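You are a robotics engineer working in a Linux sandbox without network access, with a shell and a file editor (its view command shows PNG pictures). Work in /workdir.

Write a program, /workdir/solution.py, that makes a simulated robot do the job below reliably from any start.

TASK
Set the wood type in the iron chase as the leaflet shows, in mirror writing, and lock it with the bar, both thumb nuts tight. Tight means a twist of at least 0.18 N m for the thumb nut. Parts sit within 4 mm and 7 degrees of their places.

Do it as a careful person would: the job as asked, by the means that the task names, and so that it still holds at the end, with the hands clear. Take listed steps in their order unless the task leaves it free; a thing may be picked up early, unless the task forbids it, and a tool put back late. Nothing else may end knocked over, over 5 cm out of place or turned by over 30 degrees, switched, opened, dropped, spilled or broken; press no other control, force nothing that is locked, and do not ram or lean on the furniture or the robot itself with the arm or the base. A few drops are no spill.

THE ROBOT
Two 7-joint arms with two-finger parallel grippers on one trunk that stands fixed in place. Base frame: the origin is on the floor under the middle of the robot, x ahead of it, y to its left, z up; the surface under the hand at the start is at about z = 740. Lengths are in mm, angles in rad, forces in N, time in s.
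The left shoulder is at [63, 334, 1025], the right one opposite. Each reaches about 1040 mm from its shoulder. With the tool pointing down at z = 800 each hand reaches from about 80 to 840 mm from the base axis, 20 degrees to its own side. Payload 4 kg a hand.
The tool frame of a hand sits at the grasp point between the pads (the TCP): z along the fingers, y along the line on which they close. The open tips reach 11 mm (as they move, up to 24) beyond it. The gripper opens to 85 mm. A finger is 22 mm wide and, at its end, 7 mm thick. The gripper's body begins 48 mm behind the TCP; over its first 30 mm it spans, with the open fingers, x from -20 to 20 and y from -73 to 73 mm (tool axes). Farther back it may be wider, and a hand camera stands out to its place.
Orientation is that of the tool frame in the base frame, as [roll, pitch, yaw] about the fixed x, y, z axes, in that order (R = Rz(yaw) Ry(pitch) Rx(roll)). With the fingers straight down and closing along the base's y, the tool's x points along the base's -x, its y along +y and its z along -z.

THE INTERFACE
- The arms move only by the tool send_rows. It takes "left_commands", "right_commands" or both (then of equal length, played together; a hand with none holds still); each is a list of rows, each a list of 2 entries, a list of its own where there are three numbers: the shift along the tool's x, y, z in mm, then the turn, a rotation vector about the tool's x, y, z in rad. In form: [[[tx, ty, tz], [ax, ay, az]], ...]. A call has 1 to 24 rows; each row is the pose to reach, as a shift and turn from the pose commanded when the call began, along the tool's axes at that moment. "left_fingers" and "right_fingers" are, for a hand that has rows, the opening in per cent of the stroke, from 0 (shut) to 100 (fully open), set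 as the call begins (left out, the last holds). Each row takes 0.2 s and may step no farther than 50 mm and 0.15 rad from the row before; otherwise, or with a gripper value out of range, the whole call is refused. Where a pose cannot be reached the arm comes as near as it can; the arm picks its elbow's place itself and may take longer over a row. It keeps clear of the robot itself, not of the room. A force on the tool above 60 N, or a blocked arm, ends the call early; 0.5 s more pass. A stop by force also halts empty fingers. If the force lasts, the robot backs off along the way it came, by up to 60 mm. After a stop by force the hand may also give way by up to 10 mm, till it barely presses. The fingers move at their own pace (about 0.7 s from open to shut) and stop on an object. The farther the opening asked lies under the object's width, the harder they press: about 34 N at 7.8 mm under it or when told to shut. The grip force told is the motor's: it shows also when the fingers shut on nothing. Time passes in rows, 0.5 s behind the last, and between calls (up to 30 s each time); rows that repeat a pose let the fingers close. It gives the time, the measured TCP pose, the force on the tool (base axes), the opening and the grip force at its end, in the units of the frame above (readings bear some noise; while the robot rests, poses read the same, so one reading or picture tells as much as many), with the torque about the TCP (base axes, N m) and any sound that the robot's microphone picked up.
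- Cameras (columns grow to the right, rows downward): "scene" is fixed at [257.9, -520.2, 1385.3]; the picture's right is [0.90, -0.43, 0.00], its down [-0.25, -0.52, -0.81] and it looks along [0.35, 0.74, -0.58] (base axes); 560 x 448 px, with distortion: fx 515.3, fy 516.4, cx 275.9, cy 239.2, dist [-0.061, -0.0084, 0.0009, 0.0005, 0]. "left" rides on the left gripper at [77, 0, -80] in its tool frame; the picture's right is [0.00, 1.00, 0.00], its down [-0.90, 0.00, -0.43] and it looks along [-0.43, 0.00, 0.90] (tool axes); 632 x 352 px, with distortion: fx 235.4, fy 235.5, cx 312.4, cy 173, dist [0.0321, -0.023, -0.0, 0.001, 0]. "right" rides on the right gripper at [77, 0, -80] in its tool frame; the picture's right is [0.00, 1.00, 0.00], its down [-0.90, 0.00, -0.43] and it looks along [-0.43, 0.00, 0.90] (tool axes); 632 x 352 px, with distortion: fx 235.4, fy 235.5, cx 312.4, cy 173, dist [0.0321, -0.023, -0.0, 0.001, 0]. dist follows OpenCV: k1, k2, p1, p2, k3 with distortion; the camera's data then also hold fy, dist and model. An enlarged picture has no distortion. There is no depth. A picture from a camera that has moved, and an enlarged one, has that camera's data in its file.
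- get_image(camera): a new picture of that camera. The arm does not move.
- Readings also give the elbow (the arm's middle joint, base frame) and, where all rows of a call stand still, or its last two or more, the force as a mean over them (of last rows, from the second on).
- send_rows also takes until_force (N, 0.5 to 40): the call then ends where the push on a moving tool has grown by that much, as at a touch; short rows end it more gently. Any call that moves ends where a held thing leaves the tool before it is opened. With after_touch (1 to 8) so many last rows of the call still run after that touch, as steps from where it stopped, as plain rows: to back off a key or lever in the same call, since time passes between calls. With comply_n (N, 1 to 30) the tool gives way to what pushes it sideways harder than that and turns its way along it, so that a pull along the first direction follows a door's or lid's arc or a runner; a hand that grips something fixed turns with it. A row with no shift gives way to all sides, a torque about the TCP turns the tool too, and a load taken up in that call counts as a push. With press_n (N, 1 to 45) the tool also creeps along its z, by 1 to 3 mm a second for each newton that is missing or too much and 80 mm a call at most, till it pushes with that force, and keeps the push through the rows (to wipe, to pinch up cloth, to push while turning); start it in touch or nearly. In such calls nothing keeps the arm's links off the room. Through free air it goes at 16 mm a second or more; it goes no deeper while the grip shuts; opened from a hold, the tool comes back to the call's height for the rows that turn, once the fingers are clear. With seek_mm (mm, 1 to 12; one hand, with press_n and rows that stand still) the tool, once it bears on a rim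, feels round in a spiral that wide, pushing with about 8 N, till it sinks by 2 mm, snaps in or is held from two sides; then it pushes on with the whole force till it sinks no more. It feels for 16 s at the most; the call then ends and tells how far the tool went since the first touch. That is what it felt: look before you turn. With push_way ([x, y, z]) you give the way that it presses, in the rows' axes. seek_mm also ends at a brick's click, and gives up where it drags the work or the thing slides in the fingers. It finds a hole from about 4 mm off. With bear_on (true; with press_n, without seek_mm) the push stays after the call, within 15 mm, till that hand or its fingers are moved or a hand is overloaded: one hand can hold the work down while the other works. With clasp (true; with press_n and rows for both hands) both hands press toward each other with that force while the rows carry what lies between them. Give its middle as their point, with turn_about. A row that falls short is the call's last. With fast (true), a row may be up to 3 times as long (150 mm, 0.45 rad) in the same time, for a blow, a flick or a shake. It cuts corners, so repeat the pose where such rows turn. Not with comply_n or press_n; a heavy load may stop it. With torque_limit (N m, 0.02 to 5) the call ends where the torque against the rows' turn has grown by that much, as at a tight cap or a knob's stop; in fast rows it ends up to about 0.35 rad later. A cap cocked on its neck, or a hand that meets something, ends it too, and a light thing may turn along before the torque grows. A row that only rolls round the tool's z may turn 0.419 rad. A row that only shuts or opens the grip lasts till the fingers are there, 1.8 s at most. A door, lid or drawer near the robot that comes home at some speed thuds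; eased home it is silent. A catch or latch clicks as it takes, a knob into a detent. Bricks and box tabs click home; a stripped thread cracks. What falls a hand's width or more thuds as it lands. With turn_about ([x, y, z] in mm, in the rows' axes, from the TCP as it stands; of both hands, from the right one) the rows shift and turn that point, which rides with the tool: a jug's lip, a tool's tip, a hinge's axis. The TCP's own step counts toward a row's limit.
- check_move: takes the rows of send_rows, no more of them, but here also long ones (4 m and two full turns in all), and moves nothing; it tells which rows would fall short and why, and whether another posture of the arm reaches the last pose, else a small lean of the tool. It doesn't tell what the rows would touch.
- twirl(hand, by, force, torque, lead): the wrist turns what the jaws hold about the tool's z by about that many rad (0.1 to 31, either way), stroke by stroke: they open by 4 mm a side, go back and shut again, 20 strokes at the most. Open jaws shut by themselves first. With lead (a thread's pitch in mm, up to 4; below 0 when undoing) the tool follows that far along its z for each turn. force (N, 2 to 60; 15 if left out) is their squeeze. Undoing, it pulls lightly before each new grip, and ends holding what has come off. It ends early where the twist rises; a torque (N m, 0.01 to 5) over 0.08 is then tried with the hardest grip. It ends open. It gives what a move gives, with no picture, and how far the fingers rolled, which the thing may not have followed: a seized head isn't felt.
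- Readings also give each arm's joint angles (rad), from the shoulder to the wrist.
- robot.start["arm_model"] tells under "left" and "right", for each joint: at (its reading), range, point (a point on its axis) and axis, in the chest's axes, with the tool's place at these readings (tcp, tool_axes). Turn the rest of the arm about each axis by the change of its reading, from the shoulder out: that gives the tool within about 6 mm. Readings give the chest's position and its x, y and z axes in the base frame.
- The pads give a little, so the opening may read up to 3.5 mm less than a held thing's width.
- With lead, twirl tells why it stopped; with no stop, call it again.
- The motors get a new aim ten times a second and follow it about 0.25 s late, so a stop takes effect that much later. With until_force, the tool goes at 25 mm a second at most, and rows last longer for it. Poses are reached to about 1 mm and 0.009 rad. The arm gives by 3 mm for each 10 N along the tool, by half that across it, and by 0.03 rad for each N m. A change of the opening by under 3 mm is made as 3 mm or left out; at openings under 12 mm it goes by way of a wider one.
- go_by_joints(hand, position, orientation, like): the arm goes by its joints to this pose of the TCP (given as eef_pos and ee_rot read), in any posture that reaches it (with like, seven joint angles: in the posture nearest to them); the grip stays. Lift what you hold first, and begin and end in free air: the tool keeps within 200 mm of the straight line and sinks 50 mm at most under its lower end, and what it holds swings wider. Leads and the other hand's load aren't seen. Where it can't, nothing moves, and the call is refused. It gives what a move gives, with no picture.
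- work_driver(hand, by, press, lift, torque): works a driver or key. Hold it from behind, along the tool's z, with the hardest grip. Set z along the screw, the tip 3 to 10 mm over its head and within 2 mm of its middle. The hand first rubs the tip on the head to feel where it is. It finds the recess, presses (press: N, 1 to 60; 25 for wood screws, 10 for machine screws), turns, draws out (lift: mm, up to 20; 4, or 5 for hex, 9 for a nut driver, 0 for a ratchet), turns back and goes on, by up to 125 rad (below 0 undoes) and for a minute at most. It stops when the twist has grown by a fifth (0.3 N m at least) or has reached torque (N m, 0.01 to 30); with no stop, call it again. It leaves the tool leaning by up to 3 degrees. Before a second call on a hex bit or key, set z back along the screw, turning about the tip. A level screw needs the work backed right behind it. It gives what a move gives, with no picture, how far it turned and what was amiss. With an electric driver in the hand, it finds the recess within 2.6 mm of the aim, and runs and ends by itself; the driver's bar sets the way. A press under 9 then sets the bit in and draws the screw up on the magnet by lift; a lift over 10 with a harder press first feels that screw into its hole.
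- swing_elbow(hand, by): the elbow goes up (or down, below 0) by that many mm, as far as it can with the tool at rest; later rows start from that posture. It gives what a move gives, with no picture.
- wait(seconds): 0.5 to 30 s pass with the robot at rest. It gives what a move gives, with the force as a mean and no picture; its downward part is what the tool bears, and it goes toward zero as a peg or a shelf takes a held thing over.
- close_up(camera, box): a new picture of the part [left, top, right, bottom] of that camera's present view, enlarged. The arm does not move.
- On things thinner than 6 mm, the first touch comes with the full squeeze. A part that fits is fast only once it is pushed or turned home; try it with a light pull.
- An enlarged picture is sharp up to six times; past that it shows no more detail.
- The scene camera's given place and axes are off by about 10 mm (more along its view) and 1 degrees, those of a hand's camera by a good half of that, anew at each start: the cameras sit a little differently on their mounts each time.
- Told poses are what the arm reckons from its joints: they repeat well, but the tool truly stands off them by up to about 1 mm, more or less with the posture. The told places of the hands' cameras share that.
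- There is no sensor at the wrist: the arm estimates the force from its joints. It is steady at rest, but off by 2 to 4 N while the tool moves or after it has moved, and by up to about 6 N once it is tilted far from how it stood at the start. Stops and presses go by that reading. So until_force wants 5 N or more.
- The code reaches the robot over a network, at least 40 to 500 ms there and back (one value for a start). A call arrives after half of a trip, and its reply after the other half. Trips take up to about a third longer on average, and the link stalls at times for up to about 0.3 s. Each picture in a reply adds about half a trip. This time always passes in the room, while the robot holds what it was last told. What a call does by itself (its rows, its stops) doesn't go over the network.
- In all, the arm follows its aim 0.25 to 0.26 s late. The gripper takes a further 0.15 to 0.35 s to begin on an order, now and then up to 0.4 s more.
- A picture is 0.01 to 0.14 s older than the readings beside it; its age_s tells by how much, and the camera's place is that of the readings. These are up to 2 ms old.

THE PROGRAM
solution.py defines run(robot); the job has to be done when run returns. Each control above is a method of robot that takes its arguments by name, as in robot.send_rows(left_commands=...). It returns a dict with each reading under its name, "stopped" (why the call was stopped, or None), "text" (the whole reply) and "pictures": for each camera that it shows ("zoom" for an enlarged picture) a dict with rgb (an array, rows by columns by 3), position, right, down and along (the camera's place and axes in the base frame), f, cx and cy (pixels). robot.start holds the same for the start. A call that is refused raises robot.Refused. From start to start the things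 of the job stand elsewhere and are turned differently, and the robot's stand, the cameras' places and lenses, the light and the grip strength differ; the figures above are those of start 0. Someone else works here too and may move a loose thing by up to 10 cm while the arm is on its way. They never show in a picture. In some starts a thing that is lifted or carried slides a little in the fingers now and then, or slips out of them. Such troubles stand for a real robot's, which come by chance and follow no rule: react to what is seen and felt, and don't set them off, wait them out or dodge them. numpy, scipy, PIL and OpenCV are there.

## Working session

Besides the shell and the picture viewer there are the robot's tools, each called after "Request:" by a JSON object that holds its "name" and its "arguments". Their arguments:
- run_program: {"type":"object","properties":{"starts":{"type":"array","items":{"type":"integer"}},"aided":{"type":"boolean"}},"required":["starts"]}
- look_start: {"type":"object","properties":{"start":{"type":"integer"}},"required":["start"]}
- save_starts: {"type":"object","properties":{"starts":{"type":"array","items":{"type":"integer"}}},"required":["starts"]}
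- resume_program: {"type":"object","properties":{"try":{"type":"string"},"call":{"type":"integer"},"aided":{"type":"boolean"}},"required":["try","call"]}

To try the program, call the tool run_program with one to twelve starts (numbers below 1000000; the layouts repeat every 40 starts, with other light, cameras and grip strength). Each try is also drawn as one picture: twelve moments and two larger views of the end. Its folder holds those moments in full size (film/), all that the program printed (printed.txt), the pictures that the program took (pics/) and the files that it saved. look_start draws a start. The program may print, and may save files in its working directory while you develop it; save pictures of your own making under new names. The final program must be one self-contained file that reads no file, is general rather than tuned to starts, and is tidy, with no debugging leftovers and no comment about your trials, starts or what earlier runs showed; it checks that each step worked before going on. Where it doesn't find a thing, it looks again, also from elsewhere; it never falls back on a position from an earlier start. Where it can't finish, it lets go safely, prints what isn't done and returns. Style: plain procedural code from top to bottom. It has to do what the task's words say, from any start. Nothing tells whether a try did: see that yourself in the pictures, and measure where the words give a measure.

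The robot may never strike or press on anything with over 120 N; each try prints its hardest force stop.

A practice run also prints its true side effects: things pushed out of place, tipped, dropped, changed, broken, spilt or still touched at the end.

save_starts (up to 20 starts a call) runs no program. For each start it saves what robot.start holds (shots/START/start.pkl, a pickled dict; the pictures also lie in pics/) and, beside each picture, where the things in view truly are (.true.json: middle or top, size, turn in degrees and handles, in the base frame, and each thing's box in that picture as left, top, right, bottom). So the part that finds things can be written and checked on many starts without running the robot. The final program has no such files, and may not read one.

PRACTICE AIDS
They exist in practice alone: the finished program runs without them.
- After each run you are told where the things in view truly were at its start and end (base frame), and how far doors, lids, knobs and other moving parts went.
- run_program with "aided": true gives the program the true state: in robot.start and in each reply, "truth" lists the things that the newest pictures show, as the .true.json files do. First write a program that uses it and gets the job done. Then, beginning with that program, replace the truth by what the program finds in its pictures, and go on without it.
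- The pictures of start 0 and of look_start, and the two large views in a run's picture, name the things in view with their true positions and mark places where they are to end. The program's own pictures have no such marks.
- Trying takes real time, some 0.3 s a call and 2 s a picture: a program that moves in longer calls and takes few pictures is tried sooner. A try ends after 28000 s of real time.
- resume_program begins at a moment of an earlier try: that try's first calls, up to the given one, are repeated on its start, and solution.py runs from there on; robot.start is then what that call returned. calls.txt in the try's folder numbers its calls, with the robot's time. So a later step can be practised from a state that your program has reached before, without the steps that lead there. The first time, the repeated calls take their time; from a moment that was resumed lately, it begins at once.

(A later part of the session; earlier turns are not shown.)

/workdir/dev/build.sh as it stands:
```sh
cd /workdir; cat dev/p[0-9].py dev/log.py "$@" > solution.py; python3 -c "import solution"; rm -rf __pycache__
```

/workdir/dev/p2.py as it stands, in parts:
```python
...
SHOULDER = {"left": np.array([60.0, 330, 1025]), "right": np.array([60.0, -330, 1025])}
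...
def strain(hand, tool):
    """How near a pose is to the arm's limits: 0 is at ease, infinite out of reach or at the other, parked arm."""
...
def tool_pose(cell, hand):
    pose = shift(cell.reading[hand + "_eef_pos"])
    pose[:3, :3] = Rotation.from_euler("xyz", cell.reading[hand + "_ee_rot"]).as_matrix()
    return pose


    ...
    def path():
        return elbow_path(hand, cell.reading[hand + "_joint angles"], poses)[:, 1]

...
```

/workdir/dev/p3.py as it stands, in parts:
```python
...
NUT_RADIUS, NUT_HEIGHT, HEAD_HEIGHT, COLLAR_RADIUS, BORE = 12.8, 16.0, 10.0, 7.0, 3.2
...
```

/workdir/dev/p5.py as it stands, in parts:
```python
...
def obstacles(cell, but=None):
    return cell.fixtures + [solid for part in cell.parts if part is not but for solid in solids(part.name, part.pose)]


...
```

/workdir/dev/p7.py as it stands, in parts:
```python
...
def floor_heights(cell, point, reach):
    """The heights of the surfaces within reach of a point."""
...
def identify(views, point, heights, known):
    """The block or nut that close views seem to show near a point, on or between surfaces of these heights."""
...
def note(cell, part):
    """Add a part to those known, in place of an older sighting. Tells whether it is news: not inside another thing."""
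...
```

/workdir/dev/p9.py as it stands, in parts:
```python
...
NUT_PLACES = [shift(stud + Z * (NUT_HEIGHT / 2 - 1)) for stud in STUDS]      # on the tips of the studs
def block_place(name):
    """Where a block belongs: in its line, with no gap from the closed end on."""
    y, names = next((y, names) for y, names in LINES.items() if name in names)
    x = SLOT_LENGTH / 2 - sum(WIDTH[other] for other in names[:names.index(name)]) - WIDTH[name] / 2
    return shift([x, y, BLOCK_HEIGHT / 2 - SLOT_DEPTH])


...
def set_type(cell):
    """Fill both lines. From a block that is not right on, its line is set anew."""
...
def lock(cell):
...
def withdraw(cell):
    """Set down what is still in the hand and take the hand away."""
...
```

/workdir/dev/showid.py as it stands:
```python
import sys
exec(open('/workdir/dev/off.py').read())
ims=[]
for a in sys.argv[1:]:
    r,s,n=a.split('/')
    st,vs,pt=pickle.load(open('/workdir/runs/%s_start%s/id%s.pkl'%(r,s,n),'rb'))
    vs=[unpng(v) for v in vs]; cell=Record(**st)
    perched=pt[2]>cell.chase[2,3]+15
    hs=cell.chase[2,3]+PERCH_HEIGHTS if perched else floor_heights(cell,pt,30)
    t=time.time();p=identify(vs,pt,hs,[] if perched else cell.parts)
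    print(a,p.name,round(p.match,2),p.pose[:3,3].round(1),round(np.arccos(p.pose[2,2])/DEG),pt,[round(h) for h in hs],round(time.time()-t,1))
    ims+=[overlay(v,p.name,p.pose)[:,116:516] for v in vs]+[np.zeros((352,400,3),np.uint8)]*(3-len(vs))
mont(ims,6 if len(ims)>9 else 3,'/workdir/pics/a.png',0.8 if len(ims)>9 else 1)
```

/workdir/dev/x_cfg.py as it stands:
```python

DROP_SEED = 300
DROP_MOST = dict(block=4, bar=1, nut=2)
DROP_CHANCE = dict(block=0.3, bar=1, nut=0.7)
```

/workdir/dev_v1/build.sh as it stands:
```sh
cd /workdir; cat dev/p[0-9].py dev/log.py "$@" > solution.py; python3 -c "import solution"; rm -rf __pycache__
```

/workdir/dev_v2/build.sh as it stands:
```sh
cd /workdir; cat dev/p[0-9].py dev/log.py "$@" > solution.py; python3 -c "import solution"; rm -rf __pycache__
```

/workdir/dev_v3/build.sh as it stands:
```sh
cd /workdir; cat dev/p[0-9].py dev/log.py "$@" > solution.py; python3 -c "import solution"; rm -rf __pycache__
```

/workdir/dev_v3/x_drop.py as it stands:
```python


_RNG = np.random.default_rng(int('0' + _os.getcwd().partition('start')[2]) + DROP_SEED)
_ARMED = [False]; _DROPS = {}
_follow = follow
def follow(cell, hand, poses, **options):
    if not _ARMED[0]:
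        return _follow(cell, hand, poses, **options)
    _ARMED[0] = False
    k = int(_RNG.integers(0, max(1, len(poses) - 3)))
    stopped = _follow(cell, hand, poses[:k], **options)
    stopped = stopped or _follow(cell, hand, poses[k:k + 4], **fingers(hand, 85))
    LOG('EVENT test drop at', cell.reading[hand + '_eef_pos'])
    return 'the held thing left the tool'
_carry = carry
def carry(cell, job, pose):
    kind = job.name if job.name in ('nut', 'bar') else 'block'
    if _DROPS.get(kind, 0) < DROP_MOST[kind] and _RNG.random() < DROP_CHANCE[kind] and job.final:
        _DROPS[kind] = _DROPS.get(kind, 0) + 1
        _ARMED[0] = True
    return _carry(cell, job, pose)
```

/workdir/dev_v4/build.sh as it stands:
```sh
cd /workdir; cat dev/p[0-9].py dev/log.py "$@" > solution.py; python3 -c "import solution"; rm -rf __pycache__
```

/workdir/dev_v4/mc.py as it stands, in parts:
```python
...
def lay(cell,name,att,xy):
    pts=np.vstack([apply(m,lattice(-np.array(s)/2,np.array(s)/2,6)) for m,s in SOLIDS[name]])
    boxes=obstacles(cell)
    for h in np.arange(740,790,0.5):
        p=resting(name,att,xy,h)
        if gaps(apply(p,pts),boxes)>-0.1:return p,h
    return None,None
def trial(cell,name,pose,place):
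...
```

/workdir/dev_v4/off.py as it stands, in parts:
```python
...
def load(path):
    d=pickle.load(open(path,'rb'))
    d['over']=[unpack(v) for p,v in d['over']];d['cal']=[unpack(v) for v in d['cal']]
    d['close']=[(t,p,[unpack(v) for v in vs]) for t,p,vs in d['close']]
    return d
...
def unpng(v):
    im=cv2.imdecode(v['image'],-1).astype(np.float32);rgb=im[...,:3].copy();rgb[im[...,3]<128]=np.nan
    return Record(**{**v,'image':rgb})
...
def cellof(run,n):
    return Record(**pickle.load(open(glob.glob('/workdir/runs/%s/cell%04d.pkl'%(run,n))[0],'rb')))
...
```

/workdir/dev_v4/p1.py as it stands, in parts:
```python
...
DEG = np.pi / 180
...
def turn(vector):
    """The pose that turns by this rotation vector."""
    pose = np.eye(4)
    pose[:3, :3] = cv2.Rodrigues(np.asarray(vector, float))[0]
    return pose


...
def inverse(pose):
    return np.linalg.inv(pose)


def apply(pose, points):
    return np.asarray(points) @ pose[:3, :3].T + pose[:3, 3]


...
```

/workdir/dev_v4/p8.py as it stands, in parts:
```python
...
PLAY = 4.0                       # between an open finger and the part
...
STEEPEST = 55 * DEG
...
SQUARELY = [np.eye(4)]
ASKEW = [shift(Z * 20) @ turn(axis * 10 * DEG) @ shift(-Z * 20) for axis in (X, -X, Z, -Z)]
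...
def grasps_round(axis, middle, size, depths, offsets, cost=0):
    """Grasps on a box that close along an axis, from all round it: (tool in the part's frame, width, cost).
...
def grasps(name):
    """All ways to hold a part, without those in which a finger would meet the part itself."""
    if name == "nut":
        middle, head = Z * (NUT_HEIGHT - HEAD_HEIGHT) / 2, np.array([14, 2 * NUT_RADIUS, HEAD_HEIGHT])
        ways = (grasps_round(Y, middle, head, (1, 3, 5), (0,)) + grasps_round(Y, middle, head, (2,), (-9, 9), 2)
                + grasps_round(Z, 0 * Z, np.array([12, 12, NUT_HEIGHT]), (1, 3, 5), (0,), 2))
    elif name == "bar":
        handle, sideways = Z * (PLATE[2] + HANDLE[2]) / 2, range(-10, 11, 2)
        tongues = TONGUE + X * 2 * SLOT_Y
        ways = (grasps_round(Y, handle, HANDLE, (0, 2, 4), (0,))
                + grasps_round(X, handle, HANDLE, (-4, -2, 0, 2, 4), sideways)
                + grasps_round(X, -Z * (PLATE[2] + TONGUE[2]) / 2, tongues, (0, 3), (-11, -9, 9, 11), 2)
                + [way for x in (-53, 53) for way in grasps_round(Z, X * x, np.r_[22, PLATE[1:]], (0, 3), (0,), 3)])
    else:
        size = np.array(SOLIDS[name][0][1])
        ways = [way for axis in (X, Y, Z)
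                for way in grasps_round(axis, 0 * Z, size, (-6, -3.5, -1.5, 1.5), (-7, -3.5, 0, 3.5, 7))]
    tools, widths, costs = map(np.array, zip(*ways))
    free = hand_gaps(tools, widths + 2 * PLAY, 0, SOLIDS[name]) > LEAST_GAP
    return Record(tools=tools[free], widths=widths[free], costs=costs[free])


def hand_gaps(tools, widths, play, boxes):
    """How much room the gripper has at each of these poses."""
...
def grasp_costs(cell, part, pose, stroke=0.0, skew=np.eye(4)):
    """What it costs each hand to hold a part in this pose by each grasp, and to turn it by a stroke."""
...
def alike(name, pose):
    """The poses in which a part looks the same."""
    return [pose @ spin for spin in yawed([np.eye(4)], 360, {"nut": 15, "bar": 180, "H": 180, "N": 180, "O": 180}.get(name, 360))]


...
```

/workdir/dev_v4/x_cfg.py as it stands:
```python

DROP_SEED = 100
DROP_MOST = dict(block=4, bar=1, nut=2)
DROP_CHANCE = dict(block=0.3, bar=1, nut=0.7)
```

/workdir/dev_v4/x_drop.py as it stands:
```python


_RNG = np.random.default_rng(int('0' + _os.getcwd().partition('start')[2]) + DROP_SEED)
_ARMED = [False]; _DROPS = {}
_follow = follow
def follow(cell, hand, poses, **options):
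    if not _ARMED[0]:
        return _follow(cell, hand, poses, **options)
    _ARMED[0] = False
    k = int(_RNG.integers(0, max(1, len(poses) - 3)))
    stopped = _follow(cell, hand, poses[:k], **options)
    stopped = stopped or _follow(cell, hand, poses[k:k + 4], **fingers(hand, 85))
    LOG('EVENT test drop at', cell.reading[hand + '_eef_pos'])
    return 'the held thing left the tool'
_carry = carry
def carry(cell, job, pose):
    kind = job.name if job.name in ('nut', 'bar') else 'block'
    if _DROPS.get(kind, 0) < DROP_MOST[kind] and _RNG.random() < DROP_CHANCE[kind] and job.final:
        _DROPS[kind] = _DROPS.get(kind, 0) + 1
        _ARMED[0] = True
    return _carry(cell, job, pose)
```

```bash
cd /workdir; export OMP_NUM_THREADS=1; python dev/showid.py 045/94/0830; cat > /tmp/a.py <<'E'
exec(open('/workdir/dev/off.py').read())
st,vs,pt=pickle.load(open('/workdir/runs/045_start94/id0830.pkl','rb'))
cell=Record(**st); vs=[unpng(v) for v in vs]
p=identify(vs,pt,floor_heights(cell,pt,30),cell.parts); note(cell,p)
np.set_printoptions(precision=2,suppress=True)
print(p.pose, inverse(cell.chase)@p.pose, cell.chase, inverse(cell.board)@p.pose)
ways=grasps('nut')
best=[]
for pose in alike('nut',p.pose):
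    tools=pose@ways.tools
    tilts=np.arccos(np.clip(-tools[:,2,2],-1,1))
    u=np.flatnonzero(tilts<STEEPEST)
    room=hand_gaps(tools[u],ways.widths[u],PLAY,obstacles(cell,p))
    for i,r in zip(u,room):
        best.append((r,tilts[i]/DEG,ways.widths[i],strain('left',tools[i]),strain('right',tools[i]),tools[i][:3,2].round(2),tools[i][:3,1].round(2)))
best.sort(key=lambda b:-b[0])
for b in best[:25]:print(b)
E
python /tmp/a.py
```

```text
045/94/0830 nut 0.71 [735.1 239.8 761.1] 91 [732. 244. 777.] [749, 767] 1.6
[[  0.01  -0.69  -0.72 735.13]
 [ -0.01  -0.72   0.69 239.79]
 [ -1.     0.    -0.01 761.08]
 [  0.     0.     0.     1.  ]] [[  0.01   0.72  -0.69 -80.47]
 [  0.01  -0.69  -0.72 101.46]
 [ -1.     0.    -0.01  -5.92]
 [  0.     0.     0.     1.  ]] [[ -0.     1.     0.   633.5 ]
 [ -1.    -0.     0.   159.53]
 [  0.     0.     1.   767.  ]
 [  0.     0.     0.     1.  ]] [[  0.01  -0.69  -0.72 112.13]
 [ -0.01  -0.72   0.69  80.79]
 [ -1.     0.    -0.01  12.08]
 [  0.     0.     0.     1.  ]]
(np.float64(1.37286376953125), np.float64(40.00622495863422), np.float64(16.0), inf, inf, array([-0.44, -0.47, -0.77]), array([-0.72,  0.69, -0.01]))
(np.float64(1.37286376953125), np.float64(40.00622495863421), np.float64(16.0), inf, inf, array([-0.44, -0.47, -0.77]), array([-0.72,  0.69, -0.01]))
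(np.float64(1.37286376953125), np.float64(40.00622495863421), np.float64(16.0), inf, inf, array([-0.44, -0.47, -0.77]), array([-0.72,  0.69, -0.01]))
(np.float64(1.37286376953125), np.float64(40.006224958634206), np.float64(16.0), inf, inf, array([-0.44, -0.47, -0.77]), array([-0.72,  0.69, -0.01]))
(np.float64(1.37286376953125), np.float64(40.006224958634185), np.float64(16.0), inf, inf, array([-0.44, -0.47, -0.77]), array([-0.72,  0.69, -0.01]))
(np.float64(1.37286376953125), np.float64(40.006224958634235), np.float64(16.0), inf, inf, array([-0.44, -0.47, -0.77]), array([-0.72,  0.69, -0.01]))
(np.float64(1.37286376953125), np.float64(40.00622495863421), np.float64(16.0), inf, inf, array([-0.44, -0.47, -0.77]), array([-0.72,  0.69, -0.01]))
(np.float64(1.37286376953125), np.float64(40.006224958634235), np.float64(16.0), inf, inf, array([-0.44, -0.47, -0.77]), array([-0.72,  0.69, -0.01]))
(np.float64(1.37286376953125), np.float64(40.006224958634185), np.float64(16.0), inf, inf, array([-0.44, -0.47, -0.77]), array([-0.72,  0.69, -0.01]))
(np.float64(1.37286376953125), np.float64(40.00622495863422), np.float64(16.0), inf, inf, array([-0.44, -0.47, -0.77]), array([-0.72,  0.69, -0.01]))
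(np.float64(1.37286376953125), np.float64(40.00622495863422), np.float64(16.0), inf, inf, array([-0.44, -0.47, -0.77]), array([-0.72,  0.69, -0.01]))
(np.float64(1.37286376953125), np.float64(40.006224958634185), np.float64(16.0), inf, inf, array([-0.44, -0.47, -0.77]), array([-0.72,  0.69, -0.01]))
(np.float64(1.02545166015625), np.float64(35.0074595213312), np.float64(16.0), inf, inf, array([-0.39, -0.42, -0.82]), array([-0.72,  0.69, -0.01]))
(np.float64(1.02545166015625), np.float64(35.00745952133121), np.float64(16.0), inf, inf, array([-0.39, -0.42, -0.82]), array([-0.72,  0.69, -0.01]))
(np.float64(1.02545166015625), np.float64(35.00745952133118), np.float64(16.0), inf, inf, array([-0.39, -0.42, -0.82]), array([-0.72,  0.69, -0.01]))
(np.float64(1.02545166015625), np.float64(35.00745952133122), np.float64(16.0), inf, inf, array([-0.39, -0.42, -0.82]), array([-0.72,  0.69, -0.01]))
(np.float64(1.02545166015625), np.float64(35.00745952133122), np.float64(16.0), inf, inf, array([-0.39, -0.42, -0.82]), array([-0.72,  0.69, -0.01]))
(np.float64(1.02545166015625), np.float64(35.00745952133118), np.float64(16.0), inf, inf, array([-0.39, -0.42, -0.82]), array([-0.72,  0.69, -0.01]))
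(np.float64(1.02545166015625), np.float64(35.0074595213312), np.float64(16.0), inf, inf, array([-0.39, -0.42, -0.82]), array([-0.72,  0.69, -0.01]))
(np.float64(1.02545166015625), np.float64(35.0074595213312), np.float64(16.0), inf, inf, array([-0.39, -0.42, -0.82]), array([-0.72,  0.69, -0.01]))
(np.float64(1.02545166015625), np.float64(35.0074595213312), np.float64(16.0), inf, inf, array([-0.39, -0.42, -0.82]), array([-0.72,  0.69, -0.01]))
(np.float64(1.02545166015625), np.float64(35.007459521331164), np.float64(16.0), inf, inf, array([-0.39, -0.42, -0.82]), array([-0.72,  0.69, -0.01]))
(np.float64(1.02545166015625), np.float64(35.007459521331185), np.float64(16.0), inf, inf, array([-0.39, -0.42, -0.82]), array([-0.72,  0.69, -0.01]))
(np.float64(1.02545166015625), np.float64(35.0074595213312), np.float64(16.0), inf, inf, array([-0.39, -0.42, -0.82]), array([-0.72,  0.69, -0.01]))
(np.float64(0.72882080078125), np.float64(30.00904647449793), np.float64(16.0), inf, inf, array([-0.34, -0.37, -0.87]), array([-0.72,  0.69, -0.01]))
```

View /workdir/pics/a.png

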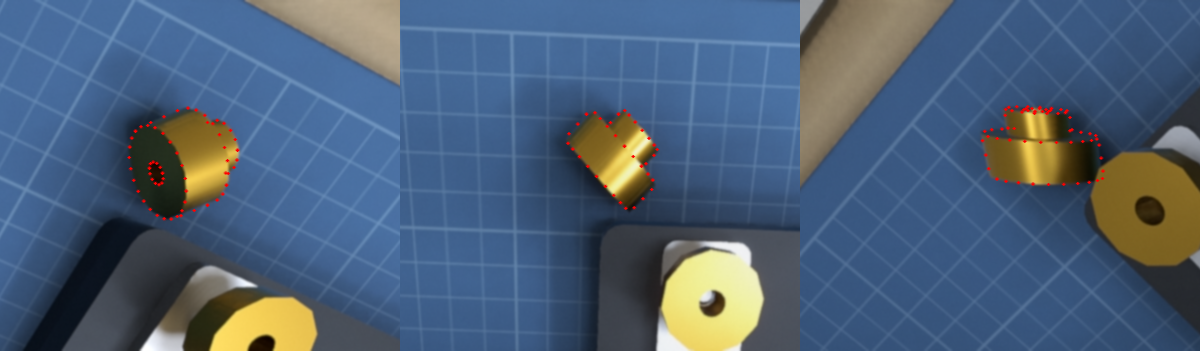

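```bash
cd /workdir; cat dev/mc.py; cat dev/rep.sh; cat dev/ed.py; grep -v "^[0-9]* \(pick\|grip\|chase\|lower\|slide\|sits\|stroke\|twirl\|bore\)" runs/045_start93/log.txt | cut -c1-150 | sed -n '20,200p'
```

```text
exec(open('/workdir/dev/off.py').read())
import copy
def lay(cell,name,att,xy):
    pts=np.vstack([apply(m,lattice(-np.array(s)/2,np.array(s)/2,6)) for m,s in SOLIDS[name]])
    boxes=obstacles(cell)
    for h in np.arange(740,790,0.5):
        p=resting(name,att,xy,h)
        if gaps(apply(p,pts),boxes)>-0.1:return p,h
    return None,None
def trial(cell,name,pose,place):
    cell=copy.deepcopy(cell);cell.tried=[]
    part=Record(name=name,pose=pose,in_place=False);note(cell,part);out=[]
    for k in range(7):
        goal=cell.chase@place
        job=plan(cell,part,goal) or plan(cell,part,goal,ASKEW)
        if job is None:return False,out
        out.append('%s%d>%d/%d'%(job.hand[0],np.degrees(np.arccos(-(job.source@job.grasp)[2,2])),np.degrees(np.arccos(-(job.target@job.grasp)[2,2])),np.degrees(np.arccos(np.clip(job.target[2,2],-1,1)))))
        if job.final:return True,out
        cell.tried.append(job.target);part.pose=job.target
    return False,out
if __name__=='__main__':
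    run,call,name,n,seed=sys.argv[1],int(sys.argv[2]),sys.argv[3],int(sys.argv[4]),int(sys.argv[5])
    rolls=[float(x) for x in sys.argv[6].split(',')]
    cell=cellof(run,call);rng=np.random.default_rng(seed)
    victim=[p for p in cell.parts if p.name==name and not p.in_place][-1];cell.parts=[p for p in cell.parts if p is not victim]
    place={'bar':BAR_PLACE,'nut':NUT_PLACES[0]}[name] if name in('bar','nut') else block_place(name)
    k=0
    while k<n:
        roll=rng.choice(rolls);yaw=rng.uniform(0,360);xy=np.array([rng.uniform(370,830),cell.board[1,3]+rng.uniform(-210,320)])
        pose,h=lay(cell,name,turn(Z*yaw*DEG)@turn((X if name=='bar' or rng.random()<.5 else Y)*roll*DEG),xy)
        if pose is None or h not in floor_heights(cell,np.r_[xy,0],0) and abs(h-cell.chase[2,3])>.6:continue
        k+=1;t=time.time();ok,out=trial(cell,name,pose,place)
        print('OK ' if ok else 'BAD',roll,round(yaw),pose[:3,3].round(),out,'%.0fs'%(time.time()-t),flush=True)
# usage: rep.sh RUN
for r in /workdir/runs/$1_start*; do echo "== $(basename $r): $(tail -1 $r/printed.txt | cut -c1-150) | t=$(tail -1 $r/log.txt | cut -d' ' -f1) plans=$(grep -c ' plan ' $r/log.txt) surveys=$(grep -c surveying $r/log.txt) swings=$(grep -c 'elbow swing' $r/log.txt) maxelbow=$(grep ' left ' $r/trace.txt | sed 's/.*\] \[\([^]]*\)\] \[[^]]*\] [0-9.]*$/\1/' | cut -d, -f2 | sort -n | tail -1)"; grep -E "EVENT|touched|missed|clear " $r/log.txt | cut -c1-130 | head -${2:-5}; done
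def sub(path, old, new):
    path = '/workdir/dev/' + path + '.py'
    s = open(path).read(); assert s.count(old) == 1, (path, s.count(old), old); open(path, 'w').write(s.replace(old, new))
def span(path, first, upto, new):
    path = '/workdir/dev/' + path + '.py'
    s = open(path).read(); a = s.index(first); b = s.index(upto, a) if upto else len(s); open(path, 'w').write(s[:a] + new + s[b:])
234 note ('U', array([419.4,  47.3, 751.1]), 0, 0.82) True  
251 note ('T', array([524.5, 306.2, 751. ]), 1, 0.82) True  
251 survey ['left', 'right'] [('bar', 0.72), ('nut', 0.78), ('A', 0.89), ('nut', 0.77), ('Y', 0.77), ('H', 0.86), ('O', 0.87), ('green leaf', 0.77), (
251 == set_part T call 147  
251 plan T T [524.53 306.18 751.03] ('left', True, 2.2, 20.0, 0)  
286 == set_part H call 166  
286 plan H H [ 701.92 -122.77  760.11] ('right', True, 4.9, 26.0, 0)  
312 EVENT test drop at [652.8, 13.3, 849.4]  
345 surveying 199  
367 note ('H', array([675.6, -37.4, 762.1]), 90, 0.78) True  
367 plan H H [675.57 -37.4  762.15] ('left', False, 15.4, 22.0, 10)  
424 note ('H', array([515.8,  61. , 762.2]), 90, 0.77) True  
424 plan H H [515.83  61.01 762.21] ('left', False, 11.9, 22.0, 40)  
459 EVENT send_rows stopped in row 20 (left hand): the held thing left the tool; the commanded pose is now the measured one []  
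470 identify 250 [515.  60. 759.] ('block', 0.46927071795073133)  
498 note ('block', array([503.9,  80.3, 764.8]), 178, 0.47) True  
498 plan H block [503.85  80.27 764.75] ('left', False, 15.0, 22.0, 40)  
544 surveying 285  
576 note ('H', array([492.2, 107.8, 762.4]), 90, 0.76) True  
576 plan H H [492.2  107.81 762.4 ] ('left', False, 14.9, 22.0, 0)  
626 note ('H', array([515.9,  60.2, 762.2]), 90, 0.68) True  
626 plan H H [515.92  60.2  762.22] ('left', False, 11.8, 22.0, 40)  
675 note ('H', array([515.5,  60.4, 760.5]), 0, 0.91) True  
675 plan H H [515.47  60.37 760.48] ('left', True, 3.3, 26.0, 0)  
694 EVENT test drop at [626.6, 42.4, 849.2]  
723 surveying 384  
768 note ('block', array([575.7,  48.1, 760.1]), 179, 0.86) True  
768 plan H block [575.65  48.12 760.11] ('right', False, 20.9, 22.0, 50)  
868 note ('H', array([517.4,  59.1, 762.5]), 90, 0.77) True  
868 plan H H [517.44  59.15 762.47] ('left', False, 15.2, 22.0, 0)  
924 note ('H', array([515.3,  60.9, 762.5]), 90, 0.86) True  
924 plan H H [515.32  60.86 762.5 ] ('left', False, 12.2, 22.0, 40)  
979 note ('H', array([514.9,  60.5, 760.1]), 0, 0.84) True  
979 plan H H [514.87  60.51 760.1 ] ('left', True, 3.6, 26.0, 0)  
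995 EVENT test drop at [608.4, 44.7, 849.5]  
1020 surveying 524  
1031 note ('H', array([548.7,  54.8, 760.1]), 0, 0.92) True  
1031 plan H H [548.74  54.8  760.12] ('left', True, 4.0, 26.0, 0)  
1065 == set_part A call 549  
1065 plan A A [541.94 -94.62 760.4 ] ('left', True, 2.9, 26.0, 0)  
1100 == set_part N call 569  
1100 plan N N [790.89 -63.48 751.02] ('right', True, 7.4, 26.0, 20)  
1138 == set_part K call 589  
1138 plan K K [457.42 -68.65 750.93] ('left', True, 4.2, 26.0, 10)  
1180 == set_part red leaf call 610  
1180 plan red leaf red leaf [572.74 356.83 751.16] ('left', True, 2.0, 23.5, 0)  
1213 == set_part Y call 629  
1213 plan Y Y [635.07 -58.44 760.76] ('left', True, 2.9, 26.0, 0)  
1241 == set_part O call 647  
1241 plan O O [ 609.91 -128.6   760.35] ('left', True, 4.0, 26.0, 0)  
1275 == set_part U call 666  
1275 plan U U [419.35  47.33 751.06] ('left', True, 4.5, 26.0, 0)  
1305 == set_part green leaf call 684  
1305 plan green leaf green leaf [417.26  96.09 751.01] ('left', True, 2.6, 26.0, 0)  
1329 EVENT send_rows stopped in row 20 (left hand): the held thing left the tool; the commanded pose is now the measured one []  
1357 surveying 714  
1372 note ('green leaf', array([706.1,  91.6, 772.5]), 27, 0.68) True  
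1372 plan green leaf green leaf [706.05  91.64 772.46] ('left', True, 5.4, 26.0, 0)  
1422 note ('green leaf', array([515. ,  56.3, 759.9]), 0, 0.85) True  
1422 plan green leaf green leaf [515.04  56.34 759.88] ('left', True, 3.4, 26.0, 0)  
1443 EVENT test drop at [708.1, 92.2, 849.6]  
1475 surveying 776  
1514 note ('block', array([537.4,  73.9, 760.1]), 178, 0.75) True  
1514 plan green leaf block [537.44  73.92 760.09] ('left', False, 15.5, 22.0, 50)  
1592 note ('green leaf', array([515.4,  75.6, 762.3]), 90, 0.8) True  
1592 plan green leaf green leaf [515.36  75.62 762.26] ('left', False, 12.5, 23.5, 40)  
1658 note ('green leaf', array([515.2,  60.9, 760.3]), 0, 0.85) True  
1658 plan green leaf green leaf [515.17  60.9  760.34] ('left', True, 3.9, 26.0, 0)  
1706 == set_part bar call 881  
1706 plan bar bar [437.57 260.28 751.42] ('left', True, 3.6, 42.0, 10)  
1722 EVENT test drop at [490.1, 226.3, 849.1]  
1749 surveying 910  
1769 inspect_bar [402. 234. 758.] [403.28 233.35 756.26] 0.61  
1769 note ('bar', array([403.3, 233.3, 756.3]), 179, 0.61) True  
1769 plan bar bar [403.28 233.35 756.26] ('left', False, 35.8, 72.0, 38)  
1834 inspect_bar [425.  75. 758.] [425.1   75.14 752.04] 0.54  
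1834 note ('bar', array([425.1,  75.1, 752. ]), 113, 0.54) True  
1834 plan bar bar [425.1   75.14 752.04] ('left', False, 22.6, 42.0, 10)  
1890 inspect_bar [425.  75. 758.] [427.44  75.42 752.12] 0.52  
1890 note ('bar', array([427.4,  75.4, 752.1]), 91, 0.52) True  
1890 plan bar bar [427.44  75.42 752.12] ('left', False, 13.6, 42.0, 50)  
1928 EVENT send_rows stopped in row 3 (left hand): the held thing left the tool; the commanded pose is now the measured one []  
1946 inspect_bar [425.  75. 758.] [448.74  75.63 751.24] 0.24  
1957 inspect_bar [448.74  75.63 758.  ] [456.97  75.87 751.35] 0.47  
1957 note ('bar', array([457. ,  75.9, 751.4]), 96, 0.47) True  
1957 plan bar bar [456.97  75.87 751.35] ('left', False, 22.9, 42.0, 10)  
2002 surveying 1019  
2014 inspect_bar [462.  78. 758.] [456.84  75.98 751.53] 0.44  
2014 note ('bar', array([456.8,  76. , 751.5]), 97, 0.44) True  
2014 plan bar bar [456.84  75.98 751.53] ('left', False, 23.0, 5.2, 0)  
2069 inspect_bar [425.  75. 758.] [423.54  74.23 751.07] 0.52  
2069 note ('bar', array([423.5,  74.2, 751.1]), 98, 0.52) True  
2069 plan bar bar [423.54  74.23 751.07] ('left', False, 16.2, 42.0, 50)  
2109 surveying 1070  
2122 inspect_bar [426.  76. 758.] [423.56  73.86 751.89] 0.52  
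2122 note ('bar', array([423.6,  73.9, 751.9]), 98, 0.52) True  
2122 plan bar bar [423.56  73.86 751.89] ('left', False, 15.9, 42.0, 50)  
2158 EVENT send_rows stopped in row 17 (left hand): the held thing left the tool; the commanded pose is now the measured one []  
2172 inspect_bar [425.  75. 758.] [450.05  80.7  783.37] 0.09  
2211 surveying 1114  
2221 inspect_bar [400.  38. 758.] [401.58  33.51 756.77] 0.61  
2221 note ('bar', array([401.6,  33.5, 756.8]), 180, 0.61) True  
2221 plan bar bar [401.58  33.51 756.77] ('left', False, 35.5, 72.0, 38)  
2274 inspect_bar [425.  75. 758.] [425.18  75.27 751.93] 0.55  
2274 note ('bar', array([425.2,  75.3, 751.9]), 113, 0.55) True  
2274 plan bar bar [425.18  75.27 751.93] ('left', False, 23.7, 42.0, 20)  
2303 EVENT send_rows stopped in row 4 (left hand): the held thing left the tool; the commanded pose is now the measured one []  
2313 inspect_bar [425.  75. 758.] [451.47  74.89 749.36] 0.21  
2332 inspect_bar [451.47  74.89 758.  ] [464.74  74.83 756.25] 0.66  
2332 note ('bar', array([464.7,  74.8, 756.2]), 180, 0.66) True  
2332 plan bar bar [464.74  74.83 756.25] ('left', False, 38.2, 72.0, 38)  
2391 inspect_bar [425.  75. 758.] [424.55  74.78 751.66] 0.50  
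2391 note ('bar', array([424.6,  74.8, 751.7]), 113, 0.5) True  
2391 plan bar bar [424.55  74.78 751.66] ('left', False, 23.7, 42.0, 20)  
2436 inspect_bar [425.  75. 758.] [425.48  75.69 751.55] 0.59  
2436 note ('bar', array([425.5,  75.7, 751.5]), 91, 0.59) True  
2436 plan bar bar [425.48  75.69 751.55] ('right', False, 17.4, 42.0, 40)  
2458 EVENT astray [-0.86 -1.2  -2.48] [0.23 0.02 0.06]  
2495 inspect_bar [425.  75. 758.] [432.47  75.96 751.53] 0.74  
2495 note ('bar', array([432.5,  76. , 751.5]), 1, 0.74) True  
2495 plan bar bar [432.47  75.96 751.53] ('left', True, 3.2, 42.0, 10)  
2535 == set_part nut call 1258  
2535 plan nut nut [396.65 -46.62 748.41] ('left', True, 3.8, 25.6, 10)  
2562 start 3.30 23.80 [2.4, 1.3, -0.2]  
2569 start 2.30 23.80 [3.3, 0.5, -0.5]  
2577 start 3.20 23.80 [2.8, 1.1, -1.5]  
2584 start 3.30 23.80 [3.6, 1.9, -0.6]  
2590 start 3.90 23.80 [2.9, 1.7, -0.7]  
2599 EVENT test drop at [545.7, -25.4, 849.5]  
2610 identify 1307 [396.59 -46.65 750.  ] ('block', 0.004880910640216733)  
2626 see_nut [ 1.05  1.12 -2.58] 4.40 m0.18 
2626 plan nut nut [700.   341.91 747.81] ('left', True, 4.3, 25.6, 20)  
2649 EVENT test drop at [717.7, 139.0, 849.9]  
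2658 see_nut [ 0.21  0.64 -5.02] 3.16 m0.20 
2684 surveying 1350  
2700 note ('nut', array([712.6, 234.7, 757.1]), 1, 0.85) True  
2708 note ('nut', array([641.7, -13.4, 775.2]), 0, 0.88) True  
2708 plan nut nut [641.73 -13.42 775.23] ('left', True, 4.3, 25.6, 20)  
2739 start 0.00 23.80 [1.7, 1.1, -7.3]  
2744 == set_part nut call 1383  
2744 plan nut nut [712.62 234.71 757.09] ('left', True, 2.8, 25.6, 0)  
2781 start 0.10 24.80 [5.7, 0.6, -3.9]  
2786 == tighten  call 1406  
2797 see_nut [ 0.11 -0.38  0.48] 0.69 m0.75 
2797 turning ('left', 9.3, 20)  
3047 see_nut [-0.11  0.11 -4.96] 0.44 m0.79 
3047 == tighten  call 1509  
3056 see_nut [ 0.09 -0.05  0.24] 1.51 m0.79 
3056 turning ('left', 5.9, 0)  
3311 see_nut [-0.02 -0.04 -4.63] 0.15 m0.71 
```

```bash
cd /workdir; awk '$1>=2495 && $1<=2790' runs/045_start93/log.txt | cut -c1-130; echo; grep -h " start " runs/0{26,27,28,30,36,38,41,45}_start*/log.txt | awk '{print ($3<1.8)?"ok":"no"}' | sort | uniq -c;  grep -c " start [2-9]" runs/0{26,27,28,30,36,38,41,45}_start*/log.txt | grep -v ":0"
```

```text
2495 inspect_bar [425.  75. 758.] [432.47  75.96 751.53] 0.74  
2495 note ('bar', array([432.5,  76. , 751.5]), 1, 0.74) True  
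2495 plan bar bar [432.47  75.96 751.53] ('left', True, 3.2, 42.0, 10)  
2510 pick bar left [-0.06 -0.06  0.13] m0.57 #105
2524 grip bar [-0.26  0.38  0.05] [-0.18  2.79 -0.13] m0.73 #106
2524 chase [-0.02 -0.01  0.  ] 0.11 m0.49 #107
2531 lower [ 0.35 -0.75  1.37] [3.5, 2.6, 4.2] None  
2535 sits bar [-0.22  0.76  0.5 ] [-1.54 -0.21 -0.05] m0.65 #108
2535 == set_part nut call 1258  
2535 plan nut nut [396.65 -46.62 748.41] ('left', True, 3.8, 25.6, 10)  
2542 pick nut left [-0.05 -0.03 -0.06] m0.64 #109
2555 grip nut [-0.45  0.2   0.59] [0.04 4.36 0.01] m0.69 #110
2555 chase [-0.26  0.04  0.  ] -0.26 m0.71 #111
2559 lower [ 0.22 -0.19  4.8 ] [0.3, 1.9, 5.1] None  
2562 start 3.30 23.80 [2.4, 1.3, -0.2]  
2566 lower [ 1.22 -0.42  4.6 ] [4.7, 1.1, 6.0] None  
2569 start 2.30 23.80 [3.3, 0.5, -0.5]  
2574 lower [-1.27 -0.47  5.2 ] [-1.3, 1.1, 5.9] None  
2577 start 3.20 23.80 [2.8, 1.1, -1.5]  
2581 lower [-0.05  0.8   5.3 ] [1.6, 4.1, 5.1] None  
2584 start 3.30 23.80 [3.6, 1.9, -0.6]  
2587 lower [ 0.1  -1.29  5.9 ] [2.3, 1.0, 2.0] stopped in row 6 (left hand): the force on the tool changed by as much as was asked
2590 start 3.90 23.80 [2.9, 1.7, -0.7]  
2599 EVENT test drop at [545.7, -25.4, 849.5]  
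2610 identify 1307 [396.59 -46.65 750.  ] ('block', 0.004880910640216733)  
2626 bore 0.39 0.49  
2626 see_nut [ 1.05  1.12 -2.58] 4.40 m0.18 
2626 plan nut nut [700.   341.91 747.81] ('left', True, 4.3, 25.6, 20)  
2637 pick nut left [ 0.47 -0.41 -0.02] m0.64 #112
2649 EVENT test drop at [717.7, 139.0, 849.9]  
2658 bore 0.38 0.41  
2658 see_nut [ 0.21  0.64 -5.02] 3.16 m0.20 
2684 surveying 1350  
2700 bore 0.96 0.39  
2700 note ('nut', array([712.6, 234.7, 757.1]), 1, 0.85) True  
2708 bore 0.91 0.35  
2708 note ('nut', array([641.7, -13.4, 775.2]), 0, 0.88) True  
2708 plan nut nut [641.73 -13.42 775.23] ('left', True, 4.3, 25.6, 20)  
2717 pick nut left [ 0.02 -0.13 -0.07] m0.81 #113
2729 grip nut [-0.13  0.1   0.25] [-0.01 -0.42 -0.01] m0.64 #114
2729 chase [-0.43 -0.38  0.  ] 0.17 m0.59 #115
2734 lower [-0.64 -0.8   3.52] [-0.3, -1.1, 4.5] None  
2739 start 0.00 23.80 [1.7, 1.1, -7.3]  
2744 sits nut [-0.66  0.27 -0.99] [ 0.88 -0.33 -0.  ] m0.82 #116
2744 == set_part nut call 1383  
2744 plan nut nut [712.62 234.71 757.09] ('left', True, 2.8, 25.6, 0)  
2752 pick nut left [ 0.21  0.42 -0.01] m0.82 #117
2772 grip nut [-0.6   0.42  0.6 ] [ 0.09 -0.58  0.  ] m0.89 #118
2772 chase [0.73 0.41 0.  ] -0.02 m0.86 #119
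2776 lower [ 0.16 -0.31  2.73] [5.3, 1.3, 3.7] None  
2781 start 0.10 24.80 [5.7, 0.6, -3.9]  
2786 sits nut [-1.08  0.12 -0.97] [-0.76  0.27 -0.07] m0.92 #120
2786 == tighten  call 1406  
2788 chase [ 0.31 -0.55  0.  ] 0.03 m0.92 #121

     17 no
    114 ok
runs/030_start50/log.txt:6
runs/036_start49/log.txt:1
runs/041_start86/log.txt:5
runs/045_start93/log.txt:5
```

```bash
cd /workdir; for r in 030_start50 041_start86 036_start49; do echo $r; grep -B6 -A1 " start [2-9]" runs/$r/log.txt | cut -c1-110; done; grep -h "grip nut" runs/0{26,27,28,30,36,38,41,45}_start*/log.txt | sed 's/.*\] \[ *\([^]]*\)\].*/\1/' | awk '{printf "%.0f\n",$2}' | sort -n | uniq -c | tr '\n' ' '
```

```text
030_start50
693 == set_part nut call 418  
693 plan nut nut [391.77 -24.73 748.66] ('left', True, 4.1, 25.6, 20)  
699 pick nut left [-0.11 -0.43 -0.06] m0.75 #66
712 grip nut [-1.42  0.24  0.03] [0.03 0.56 0.01] m0.65 #67
712 chase [-0.13 -1.99  0.  ] 0.06 m0.60 #68
716 lower [ 0.53 -1.19  1.79] [-0.3, 1.0, -0.1] None  
721 start 5.60 23.50 [-0.6, 2.0, 0.0]  
727 lower [ 0.74 -1.37  1.69] [-0.6, 1.1, 0.0] None  
732 start 5.20 23.50 [-1.1, 1.0, -0.3]  
739 lower [ 0.63 -0.8   1.89] [-0.7, 1.7, 1.3] None  
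744 start 4.20 23.50 [-0.5, 1.1, -0.8]  
750 lower [ 0.62 -0.99  1.99] [-0.8, 1.0, 1.5] None  
756 start 4.10 23.50 [-0.4, 0.4, -1.4]  
763 lower [ 0.45 -0.59  1.89] [-0.2, 1.6, -0.1] None  
770 start 4.50 23.50 [-0.3, 0.9, -1.6]  
782 grip nut [-0.3  -0.02 -0.08] [-0.01 -1.42 -0.01] m0.66 #69
799 note ('nut', array([394.5, -24.6, 748.8]), 0, 0.74) True  
799 plan nut nut [394.53 -24.59 748.81] ('left', True, 4.9, 25.6, 20)  
808 pick nut left [-0.28 -0.44 -0.07] m0.75 #70
820 grip nut [-1.21 -0.04 -0.06] [ 0.01 -1.25  0.  ] m0.61 #71
820 chase [-0. -0.  0.] -0.05 m0.49 #72
825 lower [ 0.29 -0.18  4.43] [-2.4, 2.1, 5.1] None  
830 start 3.70 23.50 [-1.0, 1.6, 0.4]  
837 lower [ 0.29 -0.57  4.33] [-0.8, 0.7, 4.4] None  
041_start86
1825 pick nut left [ 0.07 -0.48 -0.01] m0.63 #87
1839 elbow swing_elbow [356.9, 403.2, 1314.0] -0.33  
1840 elbow swing_elbow [355.9, 371.0, 1321.1] -0.16  
1845 grip nut [3.42 0.39 2.32] [ 0.05 14.59  0.03] m0.90 #88
1845 chase [-4.36 -4.2   0.  ] 0.20 m0.36 #89
1850 lower [0.38 0.47 0.42] [-1.9, 1.8, 1.3] None  
1855 start 4.30 24.00 [0.0, -1.8, -2.1]  
1861 lower [0.28 0.87 0.62] [-2.7, 2.4, 1.4] None  
1866 start 4.40 24.00 [-0.7, 0.2, -0.6]  
1873 lower [0.08 0.27 0.22] [0.4, 0.4, 0.2] None  
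1878 start 4.40 24.00 [-1.2, -1.9, -3.3]  
1885 lower [-0.42  0.27  0.62] [-1.5, 1.0, 1.0] None  
1889 start 3.90 24.00 [-0.4, 0.7, -1.0]  
1895 lower [ 0.08 -0.03  0.12] [-2.5, -0.1, 1.0] None  
1900 start 4.10 24.00 [-0.6, 0.7, -1.8]  
1914 grip nut [-1.78  0.02  3.56] [0.02 1.37 0.01] m0.73 #90
036_start49
1600 note ('nut', array([463.8,  13.1, 751.1]), 49, 0.77) True  
1600 plan nut nut [463.83  13.13 751.14] ('left', True, 4.8, 25.6, 30)  
1610 pick nut left [ 0.03  0.11 -0.07] m0.76 #87
1624 grip nut [-0.87  0.15  0.79] [-0.1   0.78  0.06] m0.90 #88
1624 chase [-1.35 -0.54  0.  ] -0.11 m1.00 #89
1628 lower [2.41 1.11 3.65] [-1.8, -0.2, 6.4] None  
1633 start 4.50 23.50 [0.5, -2.2, -0.3]  
1639 lower [ 1.32 -0.39  3.15] [-4.7, -2.6, 3.2] None  
      1 -3       5 -2      21 -1      21 -0      29 0      36 1      32 2       7 3       1 4       1 11       1 15 
```

```bash
cd /workdir; export OMP_NUM_THREADS=1; cat > /tmp/mc2.py <<'E'
import sys
__name__='x'
exec(open('/workdir/dev/mc.py').read())
name,seed,n=sys.argv[1],int(sys.argv[2]),int(sys.argv[3])
cell=cellof('045_start94',786 if name=='nut' else 628);rng=np.random.default_rng(seed)
victim=[p for p in cell.parts if p.name==name and not p.in_place][-1];cell.parts=[p for p in cell.parts if p is not victim]
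place=NUT_PLACES[1] if name=='nut' else block_place(name)
k=0;bad=0
while k<n:
    roll=rng.choice([0,90,90,105,180] if name=='nut' else [0,90,-90,180]);yaw=rng.uniform(0,360)
    q=rng.uniform(-108,108,2)
    if abs(q).max()<90: continue
    xy=apply(cell.chase,[*q,0])[:2]
    pose,h=lay(cell,name,turn(Z*yaw*DEG)@turn((X if rng.random()<.5 else Y)*roll*DEG),xy)
    if pose is None or h>750:continue
    k+=1;t=time.time();ok,out=trial(cell,name,pose,place);bad+=not ok
    if not ok: print('BAD',roll,round(yaw),q.round(),pose[:3,3].round(),out,'%.0fs'%(time.time()-t),flush=True)
print(name,'bad',bad,'of',n)
E
(timeout 550 python /tmp/mc2.py nut 1 60 > /tmp/n1.txt &  timeout 550 python /tmp/mc2.py "green leaf" 1 40 > /tmp/n2.txt; wait); cat /tmp/n1.txt /tmp/n2.txt
```

```text
BAD 90 300 [-31.  96.] [730. 190. 761.] [] 1s
BAD 105 47 [-37.  96.] [730. 197. 763.] [] 1s
BAD 105 125 [-67.  99.] [733. 226. 763.] [] 1s
BAD 90 39 [96. 38.] [671.  63. 761.] [] 1s
```

```bash
cd /workdir; export OMP_NUM_THREADS=1; cat > /tmp/mc3.py <<'E'
import sys
__name__='x'
exec(open('/workdir/dev/mc.py').read())
name,seed,n=sys.argv[1],int(sys.argv[2]),int(sys.argv[3])
cell=cellof('045_start94',786 if name=='nut' else 628);rng=np.random.default_rng(seed)
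victim=[p for p in cell.parts if p.name==name and not p.in_place][-1];cell.parts=[p for p in cell.parts if p is not victim]
k=0;bad=0;t=time.time();print(len(grasps(name).tools))
while k<n:
    roll=rng.choice([0,90,90,105,180] if name=='nut' else [0,90,-90,180]);yaw=rng.uniform(0,360)
    q=rng.uniform(-108,108,2)
    if abs(q).max()<90: continue
    xy=apply(cell.chase,[*q,0])[:2]
    pose,h=lay(cell,name,turn(Z*yaw*DEG)@turn((X if rng.random()<.5 else Y)*roll*DEG),xy)
    if pose is None or h>750:continue
    k+=1
    c=copy.deepcopy(cell);c.tried=[];part=Record(name=name,pose=pose,in_place=False);note(c,part)
    ok=any(np.isfinite(grasp_costs(c,part,p,skew=s)).any() for s in SQUARELY+ASKEW for p in alike(name,part.pose))
    bad+=not ok
    if not ok: print('BAD',roll,round(yaw),q.round(),pose[:3,3].round(),flush=True)
print(name,'bad',bad,'of',n,time.time()-t)
E
(timeout 550 python /tmp/mc3.py nut 1 100 > /tmp/n1.txt &  timeout 550 python /tmp/mc3.py "green leaf" 1 100 > /tmp/n2.txt; wait); cat /tmp/n1.txt /tmp/n2.txt
```

```text
576
BAD 90 300 [-31.  96.] [730. 190. 761.]
BAD 105 47 [-37.  96.] [730. 197. 763.]
BAD 105 125 [-67.  99.] [733. 226. 763.]
BAD 90 39 [96. 38.] [671.  63. 761.]
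BAD 90 41 [14. 94.] [728. 145. 761.]
nut bad 5 of 100 18.83402729034424
4320
green leaf bad 0 of 100 17.01993203163147
```

```bash
cd /workdir; export OMP_NUM_THREADS=1; python - <<'E'
import sys; sys.path.insert(0,'/workdir/dev'); from ed import *
sub('p8','''        ways = (grasps_round(Y, middle, head, (1, 3, 5), (0,)) + grasps_round(Y, middle, head, (2,), (-9, 9), 2)
                + grasps_round(Z, 0 * Z, np.array([12, 12, NUT_HEIGHT]), (1, 3, 5), (0,), 2))
''','''        core = np.array([12, 12, NUT_HEIGHT])
        ways = (grasps_round(Y, middle, head, (1, 3, 5), (0,)) + grasps_round(Y, middle, head, (2,), (-9, 9), 2)
                + grasps_round(Z, 0 * Z, core, (1, 3, 5), (0,), 2) + grasps_round(Z, 0 * Z, core, (0, 2), (-8, 8), 4))
''')
E
(timeout 550 python /tmp/mc3.py nut 1 200 > /tmp/n1.txt &  timeout 550 python /tmp/mc3.py nut 2 200 > /tmp/n2.txt; wait); cat /tmp/n1.txt /tmp/n2.txt
```

```text
784
BAD 105 47 [-37.  96.] [730. 197. 763.]
BAD 90 39 [96. 38.] [671.  63. 761.]
BAD 90 41 [14. 94.] [728. 145. 761.]
BAD 90 319 [ 69. -99.] [535.  91. 761.]
BAD 90 41 [-97.  46.] [679. 257. 761.]
BAD 90 303 [-33.  98.] [731. 193. 761.]
nut bad 6 of 200 28.590120553970337
784
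BAD 90 329 [-97.  41.] [675. 257. 761.]
BAD 90 49 [ -60. -101.] [533. 219. 761.]
BAD 90 50 [ -38. -100.] [533. 198. 761.]
nut bad 3 of 200 23.77986240386963
```

```bash
cd /workdir; cat > dev/x_cfg2.py <<'E'

RESUME = '/workdir/runs/045_start94/survey0850.pkl'; RESUME_LOCK = True
E
cat > dev/x_res.py <<'E'


def run(robot):
    state, views = pickle.load(open(RESUME, 'rb'))
    cell = Record(robot=robot, reading=robot.start, **state)
    for hand in SHOULDER:
        cell.aim[hand] = tool_pose(cell, hand)
    _CALLS[0] = int(RESUME[-8:-4]); _CELL[0] = cell
    try:
        set_type(cell)
        if RESUME_LOCK: lock(cell)
        print('done')
    except Unfinished as e:
        print(e)
    withdraw(cell)
E
sh dev/build.sh dev/x_cfg2.py dev/x_res.py; sed -n '848,852p' runs/045_start94/calls.txt | cut -c1-100
```

```text
848 1553.5 s close_up
849 1556.5 s send_rows
850 1556.6 s close_up
851 1570.6 s send_rows
852 1572.5 s go_by_joints
```

Request:
{"name": "resume_program", "arguments": {"try": "045_start94", "call": 850}}

```text
start 94: the program ran to its end; ended at 2187 s after 273 calls; force stops 0; side effects: none; picture: runs/046_start94/film.png
truly, at the start (base frame, mm): iron chase middle [635.0, 160.0, 763.0], turned -90.0 degrees; letter t block middle [368.0, 291.0, 752.0], turned -13.0 degrees; letter h block middle [442.0, 329.0, 752.0], turned -11.0 degrees; letter a block middle [413.0, 134.0, 752.0], turned 139.0 degrees; letter n block middle [463.0, 9.0, 757.0], turned -50.0 degrees; letter k block middle [748.0, 150.0, 761.0], turned -149.0 degrees; red leaf block middle [688.0, 438.0, 752.0], turned -122.0 degrees; letter y block middle [414.0, 53.0, 752.0], turned -91.0 degrees; letter o block middle [639.0, 30.0, 761.0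], turned 13.0 degrees; letter u block middle [624.0, 394.0, 756.0], turned 21.0 degrees; green leaf block middle [491.0, -37.0, 761.0], turned -161.0 degrees; locking bar middle [507.0, 160.0, 763.0], turned 0.0 degrees; thumb nut middle [753.0, 228.0, 757.0], turned 15.0 degrees; thumb nut middle [617.0, 336.0, 757.0], turned 8.0 degrees; yellow leaf blotter middle [527.0, -163.0, 763.0], turned -90.0 degrees; press lid middle [625.0, -163.0, 767.0], turned -90.0 degrees
truly, at the end (base frame, mm): iron chase middle [633.0, 160.0, 763.0], turned -90.0 degrees; letter t block middle [657.0, 102.0, 769.0], turned -90.0 degrees; letter h block middle [657.0, 123.0, 769.0], turned -90.0 degrees; letter a block middle [657.0, 146.0, 769.0], turned -90.0 degrees; letter n block middle [657.0, 170.0, 769.0], turned 90.0 degrees; letter k block middle [657.0, 192.0, 769.0], turned -90.0 degrees; red leaf block middle [609.0, 104.0, 769.0], turned -90.0 degrees; letter y block middle [609.0, 127.0, 769.0], turned -90.0 degrees; letter o block middle [609.0, 148.0, 769.0], turned 90.0 degrees; letter u block middle [609.0, 169.0, 769.0], turned -90.0 degrees; green leaf block middle [609.0, 191.0, 769.0], turned -90.0 degrees; locking bar middle [633.0, 215.0, 772.0], turned 90.0 degrees; thumb nut middle [565.0, 216.0, 780.0], turned 69.0 degrees; thumb nut middle [701.0, 216.0, 780.0], turned -129.0 degrees; steel washer middle [530.0, -349.0, 760.0], turned -90.0 degrees; steel washer middle [530.0, -401.0, 760.0], turned -90.0 degrees
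done
```

```bash
cd /workdir; sed -i 's/DROP_SEED = 300/DROP_SEED = 400/' dev/x_cfg.py; sh dev/build.sh dev/x_cfg.py dev/x_drop.py
```

```text
(no output)
```

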